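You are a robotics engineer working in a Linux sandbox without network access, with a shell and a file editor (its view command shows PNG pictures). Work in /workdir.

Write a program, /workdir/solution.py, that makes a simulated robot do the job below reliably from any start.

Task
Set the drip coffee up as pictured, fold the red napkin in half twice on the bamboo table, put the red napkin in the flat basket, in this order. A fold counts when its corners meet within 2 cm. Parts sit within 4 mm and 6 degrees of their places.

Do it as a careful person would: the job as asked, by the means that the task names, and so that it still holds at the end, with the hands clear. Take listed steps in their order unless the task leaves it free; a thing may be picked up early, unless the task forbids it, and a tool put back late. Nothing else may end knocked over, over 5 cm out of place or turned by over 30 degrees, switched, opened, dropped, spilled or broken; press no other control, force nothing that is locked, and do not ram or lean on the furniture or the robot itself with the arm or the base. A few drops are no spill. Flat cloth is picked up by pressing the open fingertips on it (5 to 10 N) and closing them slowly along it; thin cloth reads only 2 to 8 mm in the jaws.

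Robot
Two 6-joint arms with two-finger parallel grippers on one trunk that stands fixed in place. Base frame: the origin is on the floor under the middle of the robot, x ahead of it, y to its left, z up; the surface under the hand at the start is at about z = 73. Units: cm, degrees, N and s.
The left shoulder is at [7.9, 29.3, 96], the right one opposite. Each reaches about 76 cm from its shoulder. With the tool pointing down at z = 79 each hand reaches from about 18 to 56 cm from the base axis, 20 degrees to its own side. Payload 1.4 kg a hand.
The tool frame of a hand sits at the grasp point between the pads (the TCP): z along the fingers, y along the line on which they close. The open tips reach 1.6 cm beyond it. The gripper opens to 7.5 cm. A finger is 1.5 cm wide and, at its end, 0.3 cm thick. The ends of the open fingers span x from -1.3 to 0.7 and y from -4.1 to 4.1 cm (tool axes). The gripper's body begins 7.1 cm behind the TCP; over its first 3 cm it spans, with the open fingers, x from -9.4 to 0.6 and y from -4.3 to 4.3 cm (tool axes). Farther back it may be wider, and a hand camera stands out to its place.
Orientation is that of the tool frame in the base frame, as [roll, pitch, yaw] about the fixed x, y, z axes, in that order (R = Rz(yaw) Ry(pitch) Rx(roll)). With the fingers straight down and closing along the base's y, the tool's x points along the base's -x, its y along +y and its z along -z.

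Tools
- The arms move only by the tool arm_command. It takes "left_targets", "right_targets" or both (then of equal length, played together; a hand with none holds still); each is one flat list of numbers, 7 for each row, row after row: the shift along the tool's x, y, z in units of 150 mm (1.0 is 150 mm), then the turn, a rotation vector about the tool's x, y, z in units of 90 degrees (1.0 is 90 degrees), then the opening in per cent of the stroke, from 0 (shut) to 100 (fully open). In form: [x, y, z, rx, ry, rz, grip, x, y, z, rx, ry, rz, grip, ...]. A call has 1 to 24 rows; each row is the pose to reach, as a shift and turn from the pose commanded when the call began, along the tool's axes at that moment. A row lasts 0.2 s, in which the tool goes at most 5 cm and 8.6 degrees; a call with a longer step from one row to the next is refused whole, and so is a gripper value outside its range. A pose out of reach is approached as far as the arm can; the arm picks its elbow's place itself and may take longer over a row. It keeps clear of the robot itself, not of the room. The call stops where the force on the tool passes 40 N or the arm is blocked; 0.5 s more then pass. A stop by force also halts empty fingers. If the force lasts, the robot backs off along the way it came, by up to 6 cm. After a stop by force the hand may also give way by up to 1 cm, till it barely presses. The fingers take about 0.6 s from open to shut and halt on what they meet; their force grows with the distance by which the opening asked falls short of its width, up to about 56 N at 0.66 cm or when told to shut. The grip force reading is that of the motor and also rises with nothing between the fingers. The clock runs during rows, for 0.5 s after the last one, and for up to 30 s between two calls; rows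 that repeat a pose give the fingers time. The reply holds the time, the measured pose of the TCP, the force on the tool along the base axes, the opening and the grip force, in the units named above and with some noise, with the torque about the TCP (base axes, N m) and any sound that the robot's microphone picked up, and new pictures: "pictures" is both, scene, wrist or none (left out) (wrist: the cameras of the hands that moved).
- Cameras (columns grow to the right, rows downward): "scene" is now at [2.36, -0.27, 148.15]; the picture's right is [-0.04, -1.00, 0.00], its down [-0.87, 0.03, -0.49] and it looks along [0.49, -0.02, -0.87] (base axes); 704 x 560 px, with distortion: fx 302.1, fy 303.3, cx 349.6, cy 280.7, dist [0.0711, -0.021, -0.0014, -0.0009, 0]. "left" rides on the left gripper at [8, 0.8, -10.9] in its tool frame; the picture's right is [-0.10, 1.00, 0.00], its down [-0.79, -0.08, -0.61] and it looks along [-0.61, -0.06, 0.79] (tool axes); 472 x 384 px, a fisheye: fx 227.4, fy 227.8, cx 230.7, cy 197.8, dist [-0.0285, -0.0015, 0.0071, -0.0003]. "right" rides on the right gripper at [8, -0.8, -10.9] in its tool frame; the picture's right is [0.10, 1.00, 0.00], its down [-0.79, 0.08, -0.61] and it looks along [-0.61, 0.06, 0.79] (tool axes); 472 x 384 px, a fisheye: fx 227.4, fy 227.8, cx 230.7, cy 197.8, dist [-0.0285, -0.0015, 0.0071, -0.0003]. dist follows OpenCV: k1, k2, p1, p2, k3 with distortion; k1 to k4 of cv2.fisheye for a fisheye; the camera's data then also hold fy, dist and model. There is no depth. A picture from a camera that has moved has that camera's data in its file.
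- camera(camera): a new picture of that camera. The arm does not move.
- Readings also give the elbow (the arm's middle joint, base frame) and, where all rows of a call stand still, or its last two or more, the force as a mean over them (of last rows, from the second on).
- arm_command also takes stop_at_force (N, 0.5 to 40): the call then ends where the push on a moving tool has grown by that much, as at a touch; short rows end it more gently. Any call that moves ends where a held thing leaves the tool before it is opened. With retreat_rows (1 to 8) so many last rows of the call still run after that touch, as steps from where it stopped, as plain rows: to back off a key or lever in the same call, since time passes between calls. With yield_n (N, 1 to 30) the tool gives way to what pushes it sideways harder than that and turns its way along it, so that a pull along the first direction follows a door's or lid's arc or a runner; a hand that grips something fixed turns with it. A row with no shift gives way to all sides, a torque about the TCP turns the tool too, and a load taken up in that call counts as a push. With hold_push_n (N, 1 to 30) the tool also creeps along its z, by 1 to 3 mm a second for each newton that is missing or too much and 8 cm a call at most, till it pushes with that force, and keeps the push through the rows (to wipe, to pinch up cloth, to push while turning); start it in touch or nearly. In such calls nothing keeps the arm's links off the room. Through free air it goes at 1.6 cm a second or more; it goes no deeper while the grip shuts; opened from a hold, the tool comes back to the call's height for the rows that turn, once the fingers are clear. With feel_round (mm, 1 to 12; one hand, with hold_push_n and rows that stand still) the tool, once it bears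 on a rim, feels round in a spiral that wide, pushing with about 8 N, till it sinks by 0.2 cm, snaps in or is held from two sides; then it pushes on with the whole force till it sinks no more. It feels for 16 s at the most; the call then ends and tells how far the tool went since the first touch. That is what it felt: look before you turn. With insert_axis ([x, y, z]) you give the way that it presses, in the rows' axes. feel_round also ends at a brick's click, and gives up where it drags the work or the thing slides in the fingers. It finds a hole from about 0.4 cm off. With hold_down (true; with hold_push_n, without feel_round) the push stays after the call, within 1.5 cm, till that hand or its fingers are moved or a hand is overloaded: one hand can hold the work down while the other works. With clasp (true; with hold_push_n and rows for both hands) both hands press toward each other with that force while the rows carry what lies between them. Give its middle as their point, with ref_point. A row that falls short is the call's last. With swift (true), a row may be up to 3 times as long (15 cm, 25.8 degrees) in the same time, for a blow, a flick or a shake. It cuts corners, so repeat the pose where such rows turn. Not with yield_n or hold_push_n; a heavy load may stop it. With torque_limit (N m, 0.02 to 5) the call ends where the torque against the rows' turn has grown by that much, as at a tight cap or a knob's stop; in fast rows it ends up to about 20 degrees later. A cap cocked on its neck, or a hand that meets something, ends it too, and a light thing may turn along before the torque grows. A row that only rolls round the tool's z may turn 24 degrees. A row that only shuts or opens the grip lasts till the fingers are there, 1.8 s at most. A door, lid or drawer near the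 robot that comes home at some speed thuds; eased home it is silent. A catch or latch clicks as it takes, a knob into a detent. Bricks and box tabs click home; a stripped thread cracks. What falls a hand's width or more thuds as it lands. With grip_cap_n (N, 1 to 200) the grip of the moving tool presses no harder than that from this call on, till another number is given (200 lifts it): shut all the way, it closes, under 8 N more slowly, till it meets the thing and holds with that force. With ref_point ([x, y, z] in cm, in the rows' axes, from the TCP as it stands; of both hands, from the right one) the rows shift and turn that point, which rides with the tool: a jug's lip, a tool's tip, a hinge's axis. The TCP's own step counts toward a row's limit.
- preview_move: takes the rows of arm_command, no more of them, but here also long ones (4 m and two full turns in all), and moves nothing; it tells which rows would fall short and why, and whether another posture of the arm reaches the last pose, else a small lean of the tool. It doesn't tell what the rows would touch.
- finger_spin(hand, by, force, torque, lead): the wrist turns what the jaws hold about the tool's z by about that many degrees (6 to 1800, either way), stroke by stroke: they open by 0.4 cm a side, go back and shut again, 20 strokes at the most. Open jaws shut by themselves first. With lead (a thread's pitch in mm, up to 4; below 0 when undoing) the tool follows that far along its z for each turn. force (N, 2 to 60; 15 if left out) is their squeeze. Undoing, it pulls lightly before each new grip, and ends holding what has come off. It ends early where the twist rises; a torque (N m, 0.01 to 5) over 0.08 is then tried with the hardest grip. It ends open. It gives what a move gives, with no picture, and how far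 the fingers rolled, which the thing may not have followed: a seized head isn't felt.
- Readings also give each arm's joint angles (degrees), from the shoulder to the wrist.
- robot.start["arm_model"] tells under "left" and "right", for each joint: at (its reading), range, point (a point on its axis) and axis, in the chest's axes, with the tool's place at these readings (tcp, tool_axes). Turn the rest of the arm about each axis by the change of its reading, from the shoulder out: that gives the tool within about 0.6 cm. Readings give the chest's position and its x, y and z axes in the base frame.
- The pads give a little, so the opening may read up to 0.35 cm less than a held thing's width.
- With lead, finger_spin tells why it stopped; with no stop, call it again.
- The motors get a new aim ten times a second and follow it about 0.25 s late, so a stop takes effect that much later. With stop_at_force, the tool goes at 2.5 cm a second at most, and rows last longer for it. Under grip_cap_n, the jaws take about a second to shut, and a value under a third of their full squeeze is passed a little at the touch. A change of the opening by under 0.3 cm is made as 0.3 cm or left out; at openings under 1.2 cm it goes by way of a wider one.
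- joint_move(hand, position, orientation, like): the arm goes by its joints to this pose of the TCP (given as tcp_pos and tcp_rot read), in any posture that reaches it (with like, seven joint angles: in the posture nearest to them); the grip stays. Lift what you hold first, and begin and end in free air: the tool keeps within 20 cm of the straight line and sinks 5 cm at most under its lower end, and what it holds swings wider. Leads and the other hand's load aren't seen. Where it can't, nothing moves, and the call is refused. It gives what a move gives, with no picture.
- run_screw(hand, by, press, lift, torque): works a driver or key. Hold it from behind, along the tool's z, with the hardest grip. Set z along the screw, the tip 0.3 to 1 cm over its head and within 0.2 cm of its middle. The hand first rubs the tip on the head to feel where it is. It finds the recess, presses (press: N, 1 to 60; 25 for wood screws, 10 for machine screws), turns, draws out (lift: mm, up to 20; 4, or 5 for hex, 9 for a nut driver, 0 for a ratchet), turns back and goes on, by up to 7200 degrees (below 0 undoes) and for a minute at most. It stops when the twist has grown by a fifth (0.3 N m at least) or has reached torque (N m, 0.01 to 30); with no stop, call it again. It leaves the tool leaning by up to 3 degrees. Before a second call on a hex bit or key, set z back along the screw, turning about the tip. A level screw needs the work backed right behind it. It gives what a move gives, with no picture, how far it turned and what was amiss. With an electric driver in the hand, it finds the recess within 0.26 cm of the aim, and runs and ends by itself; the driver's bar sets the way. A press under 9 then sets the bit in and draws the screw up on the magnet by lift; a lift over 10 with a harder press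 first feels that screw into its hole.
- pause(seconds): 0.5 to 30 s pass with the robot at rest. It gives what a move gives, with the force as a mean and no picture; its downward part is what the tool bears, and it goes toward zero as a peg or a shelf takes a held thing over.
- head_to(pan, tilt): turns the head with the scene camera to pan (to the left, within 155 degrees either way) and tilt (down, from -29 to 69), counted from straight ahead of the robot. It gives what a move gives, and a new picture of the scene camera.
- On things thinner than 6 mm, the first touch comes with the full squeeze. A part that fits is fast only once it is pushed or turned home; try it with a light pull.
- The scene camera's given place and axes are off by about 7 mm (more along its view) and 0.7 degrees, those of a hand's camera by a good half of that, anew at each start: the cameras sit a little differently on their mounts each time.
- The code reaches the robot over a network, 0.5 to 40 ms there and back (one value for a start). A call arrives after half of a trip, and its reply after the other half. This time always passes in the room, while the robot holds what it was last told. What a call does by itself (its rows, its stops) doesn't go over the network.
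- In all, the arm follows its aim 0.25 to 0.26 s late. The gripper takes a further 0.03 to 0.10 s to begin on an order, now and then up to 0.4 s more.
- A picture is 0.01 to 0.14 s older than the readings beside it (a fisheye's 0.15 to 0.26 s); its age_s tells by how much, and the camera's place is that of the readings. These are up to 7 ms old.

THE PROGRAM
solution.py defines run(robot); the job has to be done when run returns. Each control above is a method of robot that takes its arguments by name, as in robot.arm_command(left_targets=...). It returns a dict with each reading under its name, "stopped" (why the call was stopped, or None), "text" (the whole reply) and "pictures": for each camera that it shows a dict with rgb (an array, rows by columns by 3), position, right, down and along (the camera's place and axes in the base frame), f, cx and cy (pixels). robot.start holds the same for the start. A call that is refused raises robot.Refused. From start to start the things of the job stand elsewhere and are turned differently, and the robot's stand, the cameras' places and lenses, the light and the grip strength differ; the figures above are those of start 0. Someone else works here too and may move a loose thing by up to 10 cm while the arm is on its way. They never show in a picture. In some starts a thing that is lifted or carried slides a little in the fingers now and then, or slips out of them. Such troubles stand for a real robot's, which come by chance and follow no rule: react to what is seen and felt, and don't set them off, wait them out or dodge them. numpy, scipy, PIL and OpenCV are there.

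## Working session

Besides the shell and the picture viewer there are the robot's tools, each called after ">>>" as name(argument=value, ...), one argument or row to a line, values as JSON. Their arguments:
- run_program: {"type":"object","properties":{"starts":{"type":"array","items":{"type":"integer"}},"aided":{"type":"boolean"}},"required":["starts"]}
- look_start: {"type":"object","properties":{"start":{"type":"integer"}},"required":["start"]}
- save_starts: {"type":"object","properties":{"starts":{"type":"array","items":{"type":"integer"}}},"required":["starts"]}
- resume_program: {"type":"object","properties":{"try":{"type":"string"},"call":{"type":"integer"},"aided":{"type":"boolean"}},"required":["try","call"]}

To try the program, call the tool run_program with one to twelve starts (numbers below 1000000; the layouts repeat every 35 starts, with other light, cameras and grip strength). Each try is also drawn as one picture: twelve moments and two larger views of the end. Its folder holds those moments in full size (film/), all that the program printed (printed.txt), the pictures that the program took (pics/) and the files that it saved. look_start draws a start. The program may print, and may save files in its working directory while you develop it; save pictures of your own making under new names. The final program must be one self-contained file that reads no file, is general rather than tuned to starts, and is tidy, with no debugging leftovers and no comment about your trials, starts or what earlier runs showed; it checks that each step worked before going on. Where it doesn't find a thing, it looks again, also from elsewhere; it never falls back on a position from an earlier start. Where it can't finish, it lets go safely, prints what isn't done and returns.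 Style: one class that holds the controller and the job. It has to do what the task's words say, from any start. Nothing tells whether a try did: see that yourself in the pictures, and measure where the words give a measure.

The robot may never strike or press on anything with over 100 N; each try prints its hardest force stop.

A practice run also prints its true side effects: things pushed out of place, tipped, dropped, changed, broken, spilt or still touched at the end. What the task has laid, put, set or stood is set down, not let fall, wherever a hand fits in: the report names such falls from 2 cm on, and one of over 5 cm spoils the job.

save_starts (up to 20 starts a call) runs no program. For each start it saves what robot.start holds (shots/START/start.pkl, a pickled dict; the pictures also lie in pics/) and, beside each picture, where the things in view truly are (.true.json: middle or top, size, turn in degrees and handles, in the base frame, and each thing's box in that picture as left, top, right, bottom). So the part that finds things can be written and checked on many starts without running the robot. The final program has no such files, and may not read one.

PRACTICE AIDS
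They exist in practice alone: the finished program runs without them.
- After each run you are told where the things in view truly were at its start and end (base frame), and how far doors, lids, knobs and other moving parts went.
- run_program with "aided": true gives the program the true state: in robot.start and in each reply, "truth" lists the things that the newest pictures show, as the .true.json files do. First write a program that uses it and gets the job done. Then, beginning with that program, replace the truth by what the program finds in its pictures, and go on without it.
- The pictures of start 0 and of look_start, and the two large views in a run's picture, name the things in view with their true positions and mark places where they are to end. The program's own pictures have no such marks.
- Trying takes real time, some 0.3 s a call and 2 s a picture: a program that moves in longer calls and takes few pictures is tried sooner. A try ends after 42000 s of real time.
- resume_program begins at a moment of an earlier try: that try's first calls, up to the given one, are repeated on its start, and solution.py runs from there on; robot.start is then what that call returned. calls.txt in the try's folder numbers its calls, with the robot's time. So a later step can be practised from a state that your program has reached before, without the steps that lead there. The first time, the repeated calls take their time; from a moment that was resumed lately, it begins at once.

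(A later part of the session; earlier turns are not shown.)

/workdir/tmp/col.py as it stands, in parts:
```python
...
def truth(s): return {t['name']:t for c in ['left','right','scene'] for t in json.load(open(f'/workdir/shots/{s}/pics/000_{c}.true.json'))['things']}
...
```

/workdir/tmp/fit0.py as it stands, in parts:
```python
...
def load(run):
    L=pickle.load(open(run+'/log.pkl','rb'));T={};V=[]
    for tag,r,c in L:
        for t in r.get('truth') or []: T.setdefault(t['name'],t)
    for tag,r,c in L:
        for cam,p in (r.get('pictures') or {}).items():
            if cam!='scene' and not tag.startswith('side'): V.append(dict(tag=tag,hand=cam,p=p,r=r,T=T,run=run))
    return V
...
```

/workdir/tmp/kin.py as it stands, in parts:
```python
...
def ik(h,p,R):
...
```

>>> run_program(
  starts=[40,58,62,63,39,42],
  aided=true,
)

```text
start 40: the program ran to its end; ended at 14 s after 7 calls; force stops 0; side effects: none; picture: runs/008_start40/film.png
truly, at the start (base frame, cm): coffee server middle [70.4, -15.0, 73.9], turned -79.0 degrees; small tumbler middle [54.8, -11.6, 76.9], turned -92.0 degrees; phin cup middle [43.2, -18.0, 76.0], turned -87.0 degrees; phin press middle [45.3, -9.4, 75.0], turned -117.0 degrees; phin lid middle [54.1, -19.1, 74.5], turned -86.0 degrees; milk pot middle [44.5, -27.0, 75.3], turned -18.0 degrees; small tea cup middle [57.6, -26.6, 75.1], turned -100.0 degrees; red napkin middle [58.6, 12.3, 73.0], its own corners [[43.5, 28.6, 73.1], [42.5, -1.7, 73.1], [72.8, -3.3, 73.1], [73.8, 26.9, 73.1]], 100% lying open; bamboo table top [70.0, 26.5, 73.0], turned -90.0 degrees; guest basket top [53.5, -42.6, 73.4], turned -90.0 degrees; flat basket middle [53.5, -42.6, 74.2], turned -90.0 degrees
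truly, at the end (base frame, cm): coffee server middle [70.4, -15.0, 73.9], turned -79.0 degrees; small tumbler middle [54.8, -11.6, 76.9], turned -92.0 degrees; phin cup middle [43.2, -18.0, 76.0], turned -87.0 degrees; phin press middle [45.3, -9.4, 75.0], turned -117.0 degrees; phin lid middle [54.1, -19.1, 74.5], turned -86.0 degrees; milk pot middle [44.5, -27.0, 75.3], turned -18.0 degrees; small tea cup middle [57.6, -26.6, 75.1], turned -100.0 degrees; red napkin middle [58.6, 12.3, 73.0], its own corners [[43.5, 28.6, 73.1], [42.5, -1.7, 73.1], [72.8, -3.3, 73.1], [73.8, 26.9, 73.1]], 100% lying open; bamboo table top [70.0, 26.5, 73.0], turned -90.0 degrees; guest basket top [53.5, -42.6, 73.4], turned -90.0 degrees; flat basket middle [53.5, -42.6, 74.2], turned -90.0 degrees; coffee leaflet middle [93.0, -24.0, 86.3], turned -90.0 degrees

start 58: the program ran to its end; ended at 14 s after 7 calls; force stops 0; side effects: none; picture: runs/008_start58/film.png
truly, at the start (base frame, cm): coffee server middle [64.5, -23.6, 73.9], turned 3.0 degrees; small tumbler middle [50.1, -15.2, 76.9], turned -70.0 degrees; phin cup middle [39.2, -22.4, 76.0], turned -93.0 degrees; phin press middle [35.1, -14.2, 75.0], turned -88.0 degrees; phin lid middle [50.3, -24.1, 74.5], turned -83.0 degrees; milk pot middle [34.9, -33.9, 75.3], turned 174.0 degrees; small tea cup middle [44.4, -31.7, 75.1], turned -102.0 degrees; red napkin middle [48.0, 6.5, 73.0], its own corners [[32.0, 21.8, 73.1], [32.7, -8.4, 73.1], [63.1, -8.2, 73.1], [62.3, 22.0, 73.1]], 100% lying open; bamboo table top [65.0, 21.5, 73.0], turned -90.0 degrees; guest basket top [51.0, -47.1, 73.4], turned -87.0 degrees; flat basket middle [51.0, -47.1, 74.2], turned -87.0 degrees
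truly, at the end (base frame, cm): coffee server middle [64.5, -23.6, 73.9], turned 3.0 degrees; small tumbler middle [49.3, -18.1, 76.9], turned -70.0 degrees; phin cup middle [39.2, -22.4, 76.0], turned -93.0 degrees; phin press middle [35.1, -14.2, 75.0], turned -88.0 degrees; phin lid middle [50.3, -24.1, 74.5], turned -83.0 degrees; milk pot middle [34.9, -33.9, 75.3], turned 174.0 degrees; small tea cup middle [44.4, -31.7, 75.1], turned -102.0 degrees; red napkin middle [48.0, 6.5, 73.0], its own corners [[32.0, 21.8, 73.1], [32.7, -8.4, 73.1], [63.1, -8.2, 73.1], [62.3, 22.0, 73.1]], 100% lying open; bamboo table top [65.0, 21.5, 73.0], turned -90.0 degrees; guest basket top [51.0, -47.1, 73.4], turned -87.0 degrees; flat basket middle [51.0, -47.1, 74.2], turned -87.0 degrees; coffee leaflet middle [86.3, -26.3, 86.3], turned -89.0 degrees; teal t-shirt middle [56.6, 50.5, 73.2], its own corners (two of the hem, then the upper outer ends) [[34.7, 32.3, 73.2], [32.3, 65.5, 73.2], [66.3, 76.5, 73.3], [69.8, 26.2, 73.3]], the middle of its top edge [76.8, 52.0, 73.2], 100% lying open

start 62: the program ran to its end; ended at 14 s after 7 calls; force stops 0; side effects: none; picture: runs/008_start62/film.png
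truly, at the start (base frame, cm): coffee server middle [66.2, -21.4, 73.9], turned 91.0 degrees; small tumbler middle [52.4, -9.7, 76.9], turned -177.0 degrees; phin cup middle [43.0, -18.7, 76.0], turned -90.0 degrees; phin press middle [42.0, -7.3, 75.0], turned 171.0 degrees; phin lid middle [53.5, -18.5, 74.5], turned -91.0 degrees; milk pot middle [40.7, -28.5, 75.3], turned -94.0 degrees; small tea cup middle [49.4, -27.4, 75.1], turned 132.0 degrees; red napkin middle [55.1, 10.9, 73.0], its own corners [[39.6, 26.8, 73.1], [39.3, -3.5, 73.1], [69.7, -4.3, 73.1], [69.9, 25.9, 73.1]], 100% lying open; bamboo table top [70.0, 26.5, 73.0], turned -90.0 degrees; guest basket top [55.3, -42.5, 73.4], turned -88.0 degrees; flat basket middle [55.3, -42.5, 74.2], turned -88.0 degrees
truly, at the end (base frame, cm): coffee server middle [66.2, -21.4, 73.9], turned 91.0 degrees; small tumbler middle [52.4, -9.7, 76.9], turned -177.0 degrees; phin cup middle [43.0, -18.7, 76.0], turned -90.0 degrees; phin press middle [42.0, -7.3, 75.0], turned 171.0 degrees; phin lid middle [53.5, -18.5, 74.5], turned -91.0 degrees; milk pot middle [40.7, -28.5, 75.3], turned -94.0 degrees; small tea cup middle [49.4, -27.4, 75.1], turned 132.0 degrees; red napkin middle [55.1, 10.9, 73.0], its own corners [[39.6, 26.8, 73.1], [39.3, -3.5, 73.1], [69.7, -4.3, 73.1], [69.9, 25.9, 73.1]], 100% lying open; bamboo table top [70.0, 26.5, 73.0], turned -90.0 degrees; guest basket top [55.3, -42.5, 73.4], turned -88.0 degrees; flat basket middle [55.3, -42.5, 74.2], turned -88.0 degrees; coffee leaflet middle [89.5, -23.0, 86.3], turned -81.0 degrees

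start 63: the program ran to its end; ended at 14 s after 7 calls; force stops 0; side effects: none; picture: runs/008_start63/film.png
truly, at the start (base frame, cm): coffee server middle [61.9, -2.4, 73.9], turned 81.0 degrees; small tumbler middle [48.8, 4.9, 76.9], turned 93.0 degrees; phin cup middle [36.3, -4.2, 76.0], turned -88.0 degrees; phin press middle [34.5, 7.1, 75.0], turned 144.0 degrees; phin lid middle [45.5, -3.6, 74.5], turned -92.0 degrees; milk pot middle [36.6, -14.9, 75.3], turned -60.0 degrees; small tea cup middle [44.9, -11.9, 75.1], turned -92.0 degrees; red napkin middle [53.8, 27.4, 73.0], its own corners [[38.5, 43.4, 73.1], [37.9, 13.2, 73.1], [68.2, 12.0, 73.1], [68.8, 42.2, 73.1]], 100% lying open; bamboo table top [65.0, 41.5, 73.0], turned -90.0 degrees; guest basket top [59.4, -27.6, 73.4], turned -82.0 degrees; flat basket middle [59.4, -27.6, 74.2], turned -82.0 degrees
truly, at the end (base frame, cm): coffee server middle [61.9, -2.4, 73.9], turned 81.0 degrees; small tumbler middle [48.8, 4.9, 76.9], turned 93.0 degrees; phin cup middle [36.3, -4.2, 76.0], turned -88.0 degrees; phin press middle [34.5, 7.1, 75.0], turned 144.0 degrees; phin lid middle [45.5, -3.6, 74.5], turned -92.0 degrees; milk pot middle [36.6, -14.9, 75.3], turned -60.0 degrees; small tea cup middle [44.9, -11.9, 75.1], turned -92.0 degrees; red napkin middle [53.8, 27.4, 73.0], its own corners [[38.5, 43.4, 73.1], [37.9, 13.2, 73.1], [68.2, 12.0, 73.1], [68.8, 42.2, 73.1]], 100% lying open; bamboo table top [65.0, 41.5, 73.0], turned -90.0 degrees; guest basket top [59.4, -27.6, 73.4], turned -82.0 degrees; flat basket middle [59.4, -27.6, 74.2], turned -82.0 degrees; coffee leaflet middle [84.6, -3.5, 86.3], turned -97.0 degrees

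start 39: the program ran to its end; ended at 14 s after 7 calls; force stops 0; side effects: none; picture: runs/008_start39/film.png
truly, at the start (base frame, cm): coffee server middle [67.0, -5.0, 73.9], turned -83.0 degrees; small tumbler middle [49.6, 0.9, 76.9], turned -119.0 degrees; phin cup middle [35.8, -8.9, 76.0], turned -84.0 degrees; phin press middle [35.9, 2.1, 75.0], turned 147.0 degrees; phin lid middle [45.2, -8.6, 74.5], turned -99.0 degrees; milk pot middle [37.9, -18.1, 75.3], turned -101.0 degrees; small tea cup middle [51.5, -17.2, 75.1], turned -69.0 degrees; red napkin middle [51.0, 21.7, 73.0], its own corners [[36.0, 38.0, 73.1], [34.8, 7.8, 73.1], [65.1, 6.1, 73.1], [66.3, 36.3, 73.1]], 100% lying open; bamboo table top [65.0, 36.5, 73.0], turned -90.0 degrees; guest basket top [45.9, -33.3, 73.4], turned -85.0 degrees; flat basket middle [45.9, -33.3, 74.2], turned -85.0 degrees
truly, at the end (base frame, cm): coffee server middle [67.0, -5.0, 73.9], turned -83.0 degrees; small tumbler middle [49.6, 0.9, 76.9], turned -123.0 degrees; phin cup middle [35.8, -8.9, 76.0], turned -84.0 degrees; phin press middle [35.9, 2.1, 75.0], turned 147.0 degrees; phin lid middle [45.2, -8.6, 74.5], turned -99.0 degrees; milk pot middle [37.9, -18.1, 75.3], turned -101.0 degrees; small tea cup middle [51.5, -17.2, 75.1], turned -69.0 degrees; red napkin middle [51.0, 21.7, 73.0], its own corners [[36.0, 38.0, 73.1], [34.8, 7.8, 73.1], [65.1, 6.1, 73.1], [66.3, 36.3, 73.1]], 100% lying open; bamboo table top [65.0, 36.5, 73.0], turned -90.0 degrees; guest basket top [45.9, -33.3, 73.4], turned -85.0 degrees; flat basket middle [45.9, -33.3, 74.2], turned -85.0 degrees

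start 42: the program ran to its end; ended at 13 s after 7 calls; force stops 0; side effects: none; picture: runs/008_start42/film.png
truly, at the start (base frame, cm): coffee server middle [51.9, -24.5, 73.9], turned -72.0 degrees; small tumbler middle [37.8, -15.2, 76.9], turned -92.0 degrees; phin cup middle [28.8, -23.8, 76.0], turned -84.0 degrees; phin press middle [27.2, -12.2, 75.0], turned -81.0 degrees; phin lid middle [37.8, -23.9, 74.5], turned -89.0 degrees; milk pot middle [26.5, -32.3, 75.3], turned -83.0 degrees; small tea cup middle [36.4, -32.7, 75.1], turned -111.0 degrees; red napkin middle [37.5, 6.6, 73.0], its own corners [[22.8, 23.2, 73.1], [21.0, -7.0, 73.1], [51.3, -9.3, 73.1], [53.0, 20.9, 73.1]], 100% lying open; bamboo table top [55.0, 21.5, 73.0], turned -90.0 degrees; guest basket top [35.7, -47.6, 73.4], turned -91.0 degrees; flat basket middle [35.7, -47.6, 74.2], turned -91.0 degrees
truly, at the end (base frame, cm): coffee server middle [51.9, -24.5, 73.9], turned -72.0 degrees; small tumbler middle [34.8, -15.9, 76.9], turned -91.0 degrees; phin cup middle [28.8, -23.8, 76.0], turned -84.0 degrees; phin press middle [27.2, -12.2, 75.0], turned -81.0 degrees; phin lid middle [37.8, -23.9, 74.5], turned -89.0 degrees; milk pot middle [26.5, -32.3, 75.3], turned -83.0 degrees; small tea cup middle [36.4, -32.7, 75.1], turned -111.0 degrees; red napkin middle [37.5, 6.6, 73.0], its own corners [[22.8, 23.2, 73.1], [21.0, -7.0, 73.1], [51.3, -9.3, 73.1], [53.0, 20.9, 73.1]], 100% lying open; bamboo table top [55.0, 21.5, 73.0], turned -90.0 degrees; guest basket top [35.7, -47.6, 73.4], turned -91.0 degrees; flat basket middle [35.7, -47.6, 74.2], turned -91.0 degrees; teal t-shirt middle [46.6, 50.5, 73.2], its own corners (two of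 the hem, then the upper outer ends) [[24.7, 32.3, 73.2], [22.3, 65.5, 73.2], [56.3, 76.5, 73.3], [59.8, 26.2, 73.3]], the middle of its top edge [66.8, 52.0, 73.2], 100% lying open; coffee leaflet middle [75.1, -23.7, 86.3], turned -97.0 degrees
```

```bash
cd /workdir; for d in runs/008*; do echo $d $(head -1 $d/out.txt | cut -c1-5) $(tail -1 $d/out.txt | cut -c1-25); done
```

```text
runs/008_start39 2563 2600 r4 right t 14.4 cmd
runs/008_start40 2563 2595 r4 right t 14.0 cmd
runs/008_start42 2566 2599 r4 right t 13.1 cmd
runs/008_start58 2563 2595 r4 right t 14.0 cmd
runs/008_start62 2561 2592 r4 right t 14.3 cmd
runs/008_start63 2563 2599 r4 right t 13.9 cmd
```

```bash
cd /workdir
cat > tmp/fric.py <<'E'
import pickle,numpy as np,sys,glob
sys.path.insert(0,'/workdir/tmp')
import kin
from scipy.spatial.transform import Rotation as Ro
np.set_printoptions(precision=2,suppress=True,linewidth=170,sign=' ',floatmode='fixed')
for run in ['008_start58','008_start42','008_start39']:
    print(run,[(tag,[t['centre'][:2]+[t['yaw']] for t in r['truth'] if 'tumbler' in t['name']]) for tag,r,c in pickle.load(open(f'runs/{run}/log.pkl','rb')) if tag[0]=='r'])
for run in ['004_start18','004_start0']:
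  L=pickle.load(open(f'runs/{run}/log.pkl','rb'))
  for h in ['right','left']:
    E=[];Dr=[];Q=[];prev=None
    for tag,r,c in L:
        if h+'_tcp_pos' not in r: continue
        q=kin.ik(h,r[h+'_tcp_pos'],Ro.from_euler('xyz',r[h+'_tcp_rot'],degrees=True).as_matrix());qc=kin.ik(h,*c[h])
        if tag.startswith(h): E.append(q-qc);Dr.append(q-prev);Q.append(q)
        prev=q
    E=np.array(E);Dr=np.array(Dr)
    print(run,h)
    for j in range(6):
        m=abs(Dr[:,j])>2;A=np.c_[np.ones(m.sum()),np.sign(Dr[m,j]),Dr[m,j]/30];k=np.linalg.lstsq(A,E[m,j],rcond=None)[0]
        print('  j',j,'bias,dir,size',k,'res',np.std(E[m,j]-A@k).round(2),'raw',np.std(E[m,j]).round(2))
E
python3 tmp/fric.py
```

```text
008_start58 [('r1', [[50.1, -15.2, -70.0]]), ('r2', [[49.3, -18.1, -70.0]]), ('r3', [[49.3, -18.1, -70.0]]), ('r4', [[49.3, -18.1, -70.0]])]
008_start42 [('r1', [[37.8, -15.2, -92.0]]), ('r2', [[34.8, -15.9, -91.0]]), ('r3', [[34.8, -15.9, -91.0]]), ('r4', [[34.8, -15.9, -91.0]])]
008_start39 [('r1', [[49.6, 0.9, -119.0]]), ('r2', [[49.6, 0.9, -119.0]]), ('r3', [[49.6, 0.9, -123.0]]), ('r4', [[49.6, 0.9, -123.0]])]
004_start18 right
  j 0 bias,dir,size [ 0.03 -0.04 -0.09] res 0.1 raw 0.14
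  j 1 bias,dir,size [-0.02 -0.18 -0.04] res 0.28 raw 0.34
  j 2 bias,dir,size [-0.07 -0.21  0.13] res 0.38 raw 0.4
  j 3 bias,dir,size [-0.03  0.11 -0.16] res 0.26 raw 0.27
  j 4 bias,dir,size [ 0.06 -0.16  0.01] res 0.15 raw 0.21
  j 5 bias,dir,size [-0.05 -0.32  0.05] res 0.16 raw 0.26
004_start18 left
  j 0 bias,dir,size [-0.07 -0.09  0.08] res 0.09 raw 0.12
  j 1 bias,dir,size [ 0.10 -0.18 -0.26] res 0.23 raw 0.38
  j 2 bias,dir,size [-0.02 -0.26  0.11] res 0.4 raw 0.44
  j 3 bias,dir,size [-0.04  0.24 -0.38] res 0.24 raw 0.26
  j 4 bias,dir,size [-0.01 -0.17  0.05] res 0.09 raw 0.17
  j 5 bias,dir,size [-0.09 -0.07 -0.08] res 0.05 raw 0.17
004_start0 right
  j 0 bias,dir,size [-0.04 -0.14  0.06] res 0.08 raw 0.13
  j 1 bias,dir,size [-0.02 -0.24 -0.01] res 0.21 raw 0.32
  j 2 bias,dir,size [-0.01  0.05 -0.15] res 0.26 raw 0.28
  j 3 bias,dir,size [-0.02  0.06 -0.13] res 0.19 raw 0.2
  j 4 bias,dir,size [ 0.04 -0.14 -0.02] res 0.12 raw 0.19
  j 5 bias,dir,size [-0.02 -0.10 -0.05] res 0.2 raw 0.27
004_start0 left
  j 0 bias,dir,size [ 0.08 -0.01  0.01] res 0.05 raw 0.05
  j 1 bias,dir,size [-0.01 -0.19  0.04] res 0.11 raw 0.2
  j 2 bias,dir,size [ 0.06  0.14 -0.18] res 0.24 raw 0.25
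  j 3 bias,dir,size [ 0.03  0.02 -0.22] res 0.25 raw 0.28
  j 4 bias,dir,size [ 0.04 -0.02 -0.12] res 0.1 raw 0.14
  j 5 bias,dir,size [ 0.11 -0.32  0.08] res 0.09 raw 0.15
```

```bash
cd /workdir && ls -la . tmp runs && cat tmp/base.py
```

```text
.:
total 40
drwxr-xr-x  7 agent agent 4096 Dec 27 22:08 .
drwxr-xr-x 22 root  root  4096 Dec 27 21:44 ..
drwxr-xr-x  2 agent agent 4096 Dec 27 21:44 pics
drwxr-xr-x 14 agent agent 4096 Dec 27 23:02 runs
drwxr-xr-x 37 agent agent 4096 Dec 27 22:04 shots
-rw-r--r--  1 agent agent 4652 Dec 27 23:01 solution.py
drwxr-xr-x  3 agent agent 4096 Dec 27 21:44 start0
drwxr-xr-x  2 agent agent 4096 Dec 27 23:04 tmp

runs:
total 56
drwxr-xr-x 14 agent agent 4096 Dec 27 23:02 .
drwxr-xr-x  7 agent agent 4096 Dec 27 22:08 ..
drwxr-xr-x  4 agent agent 4096 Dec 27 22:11 003_start0
drwxr-xr-x  4 agent agent 4096 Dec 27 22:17 004_start0
drwxr-xr-x  4 agent agent 4096 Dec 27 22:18 004_start18
drwxr-xr-x  4 agent agent 4096 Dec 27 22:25 005_start19
drwxr-xr-x  4 agent agent 4096 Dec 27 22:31 006_start19
drwxr-xr-x  4 agent agent 4096 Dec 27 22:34 007_start19
drwxr-xr-x  4 agent agent 4096 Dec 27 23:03 008_start39
drwxr-xr-x  4 agent agent 4096 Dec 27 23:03 008_start40
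drwxr-xr-x  4 agent agent 4096 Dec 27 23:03 008_start42
drwxr-xr-x  4 agent agent 4096 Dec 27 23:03 008_start58
drwxr-xr-x  4 agent agent 4096 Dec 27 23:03 008_start62
drwxr-xr-x  4 agent agent 4096 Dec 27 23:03 008_start63

tmp:
total 55380
drwxr-xr-x 2 agent agent     4096 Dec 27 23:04 .
drwxr-xr-x 7 agent agent     4096 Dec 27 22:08 ..
-rw-r--r-- 1 agent agent 46905787 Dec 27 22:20 V.pkl
-rw-r--r-- 1 agent agent  1318037 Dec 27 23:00 a.png
-rw-r--r-- 1 agent agent     2427 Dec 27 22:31 base.py
-rw-r--r-- 1 agent agent     1830 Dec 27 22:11 cam.py
-rw-r--r-- 1 agent agent      890 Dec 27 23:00 col.py
-rw-r--r-- 1 agent agent      647 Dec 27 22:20 err0.py
-rw-r--r-- 1 agent agent     1906 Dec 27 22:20 err1.py
-rw-r--r-- 1 agent agent     8303 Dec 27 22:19 fit0.py
-rw-r--r-- 1 agent agent     1171 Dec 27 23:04 fric.py
-rw-r--r-- 1 agent agent     1735 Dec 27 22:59 geo1.py
-rw-r--r-- 1 agent agent     2333 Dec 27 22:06 kin.py
-rw-r--r-- 1 agent agent      834 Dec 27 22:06 kin0.py
-rw-r--r-- 1 agent agent  2978074 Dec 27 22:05 m0.png
-rw-r--r-- 1 agent agent  2844433 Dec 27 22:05 m1.png
-rw-r--r-- 1 agent agent  2577194 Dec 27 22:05 m2.png
-rw-r--r-- 1 agent agent      559 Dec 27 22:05 mont.py
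-rw-r--r-- 1 agent agent     5459 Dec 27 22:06 o.txt
-rw-r--r-- 1 agent agent      552 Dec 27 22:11 show.py
import time, pickle, numpy as np, cv2
from scipy.spatial.transform import Rotation as Ro
np.set_printoptions(precision=2,suppress=True,linewidth=170)
def Rx(a): a=np.radians(a);c,s=np.cos(a),np.sin(a);return np.array([[1,0,0],[0,c,-s],[0,s,c]])
def Ry(a): a=np.radians(a);c,s=np.cos(a),np.sin(a);return np.array([[c,0,s],[0,1,0],[-s,0,c]])
def Rz(a): a=np.radians(a);c,s=np.cos(a),np.sin(a);return np.array([[c,-s,0],[s,c,0],[0,0,1]])
DOWN=np.diag([-1,1,-1.])
def ori(yaw,lean): return Rz(yaw)@Ry(-lean)@DOWN
def rv(R): return Ro.from_matrix(R).as_rotvec(degrees=True)
def rm(v): return Ro.from_rotvec(v,degrees=True).as_matrix()
class B:
    def __init__(s,robot):
        s.r=robot; s.f=open('out.txt','w'); s.last=robot.start; s.log=[]
        s.cmd={h:s.pose(h) for h in('left','right')}; s.grip={'left':100,'right':100}
        s.truth={}
        s.note(robot.start,'start')
    def pose(s,h): return np.array(s.last[h+'_tcp_pos']),Ro.from_euler('xyz',s.last[h+'_tcp_rot'],degrees=True).as_matrix()
    def note(s,r,tag):
        if 'right_tcp_pos' in r: s.last=r
        for t in (r.get('truth') or []) if not isinstance(r.get('truth'),dict) else r['truth'].get('things',[]):
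            if isinstance(t,dict) and 'name' in t: s.truth[t['name']]=t
        s.log.append((tag,dict(r,wall=time.time()),{h:s.cmd[h] for h in s.cmd}))
        return r
    def move(s,h,p,R=None,grip=None,v=2.5,w=6,hold=1,tag='',**kw):
        p0,R0=s.cmd[h]; R=R0 if R is None else R
        d=R0.T@(np.array(p,float)-p0); a=rv(R0.T@R)
        n=int(max(1,np.ceil(np.linalg.norm(d)/v),np.ceil(np.linalg.norm(a)/w)))
        if n+hold>24:
            s.move(h,(p0+np.array(p))/2,R0@rm(a/2),grip,v,w,0); return s.move(h,p,R,grip,v,w,hold,tag,**kw)
        if grip is not None: s.grip[h]=grip
        rows=[]
        for i in list(range(1,n+1))+[n]*hold: rows+=list(d*i/n/15)+list(a*i/n/90)+[s.grip[h]]
        kw.setdefault('pictures','none')
        r=s.r.arm_command(**{h+'_targets':[float(x) for x in rows]},**kw)
        s.cmd[h]=(np.array(p,float),R); s.note(r,tag)
        pm,Rm=s.pose(h)
        print(file=s.f,*(int(time.time())%10000,tag,h,'t',r['clock'],'cmd',np.array(p),'err',pm-p,'rot',rv(Rm@R.T),'F',r[h+'_force'],'gap',r[h+'_finger_gap'],r[h+'_finger_force'],r['stopped'] or ''),flush=True)
        return r
    def cam(s,c,tag=''): return s.note(s.r.camera(camera=c),tag)
    def save(s): pickle.dump(s.log,open('log.pkl','wb'))
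```

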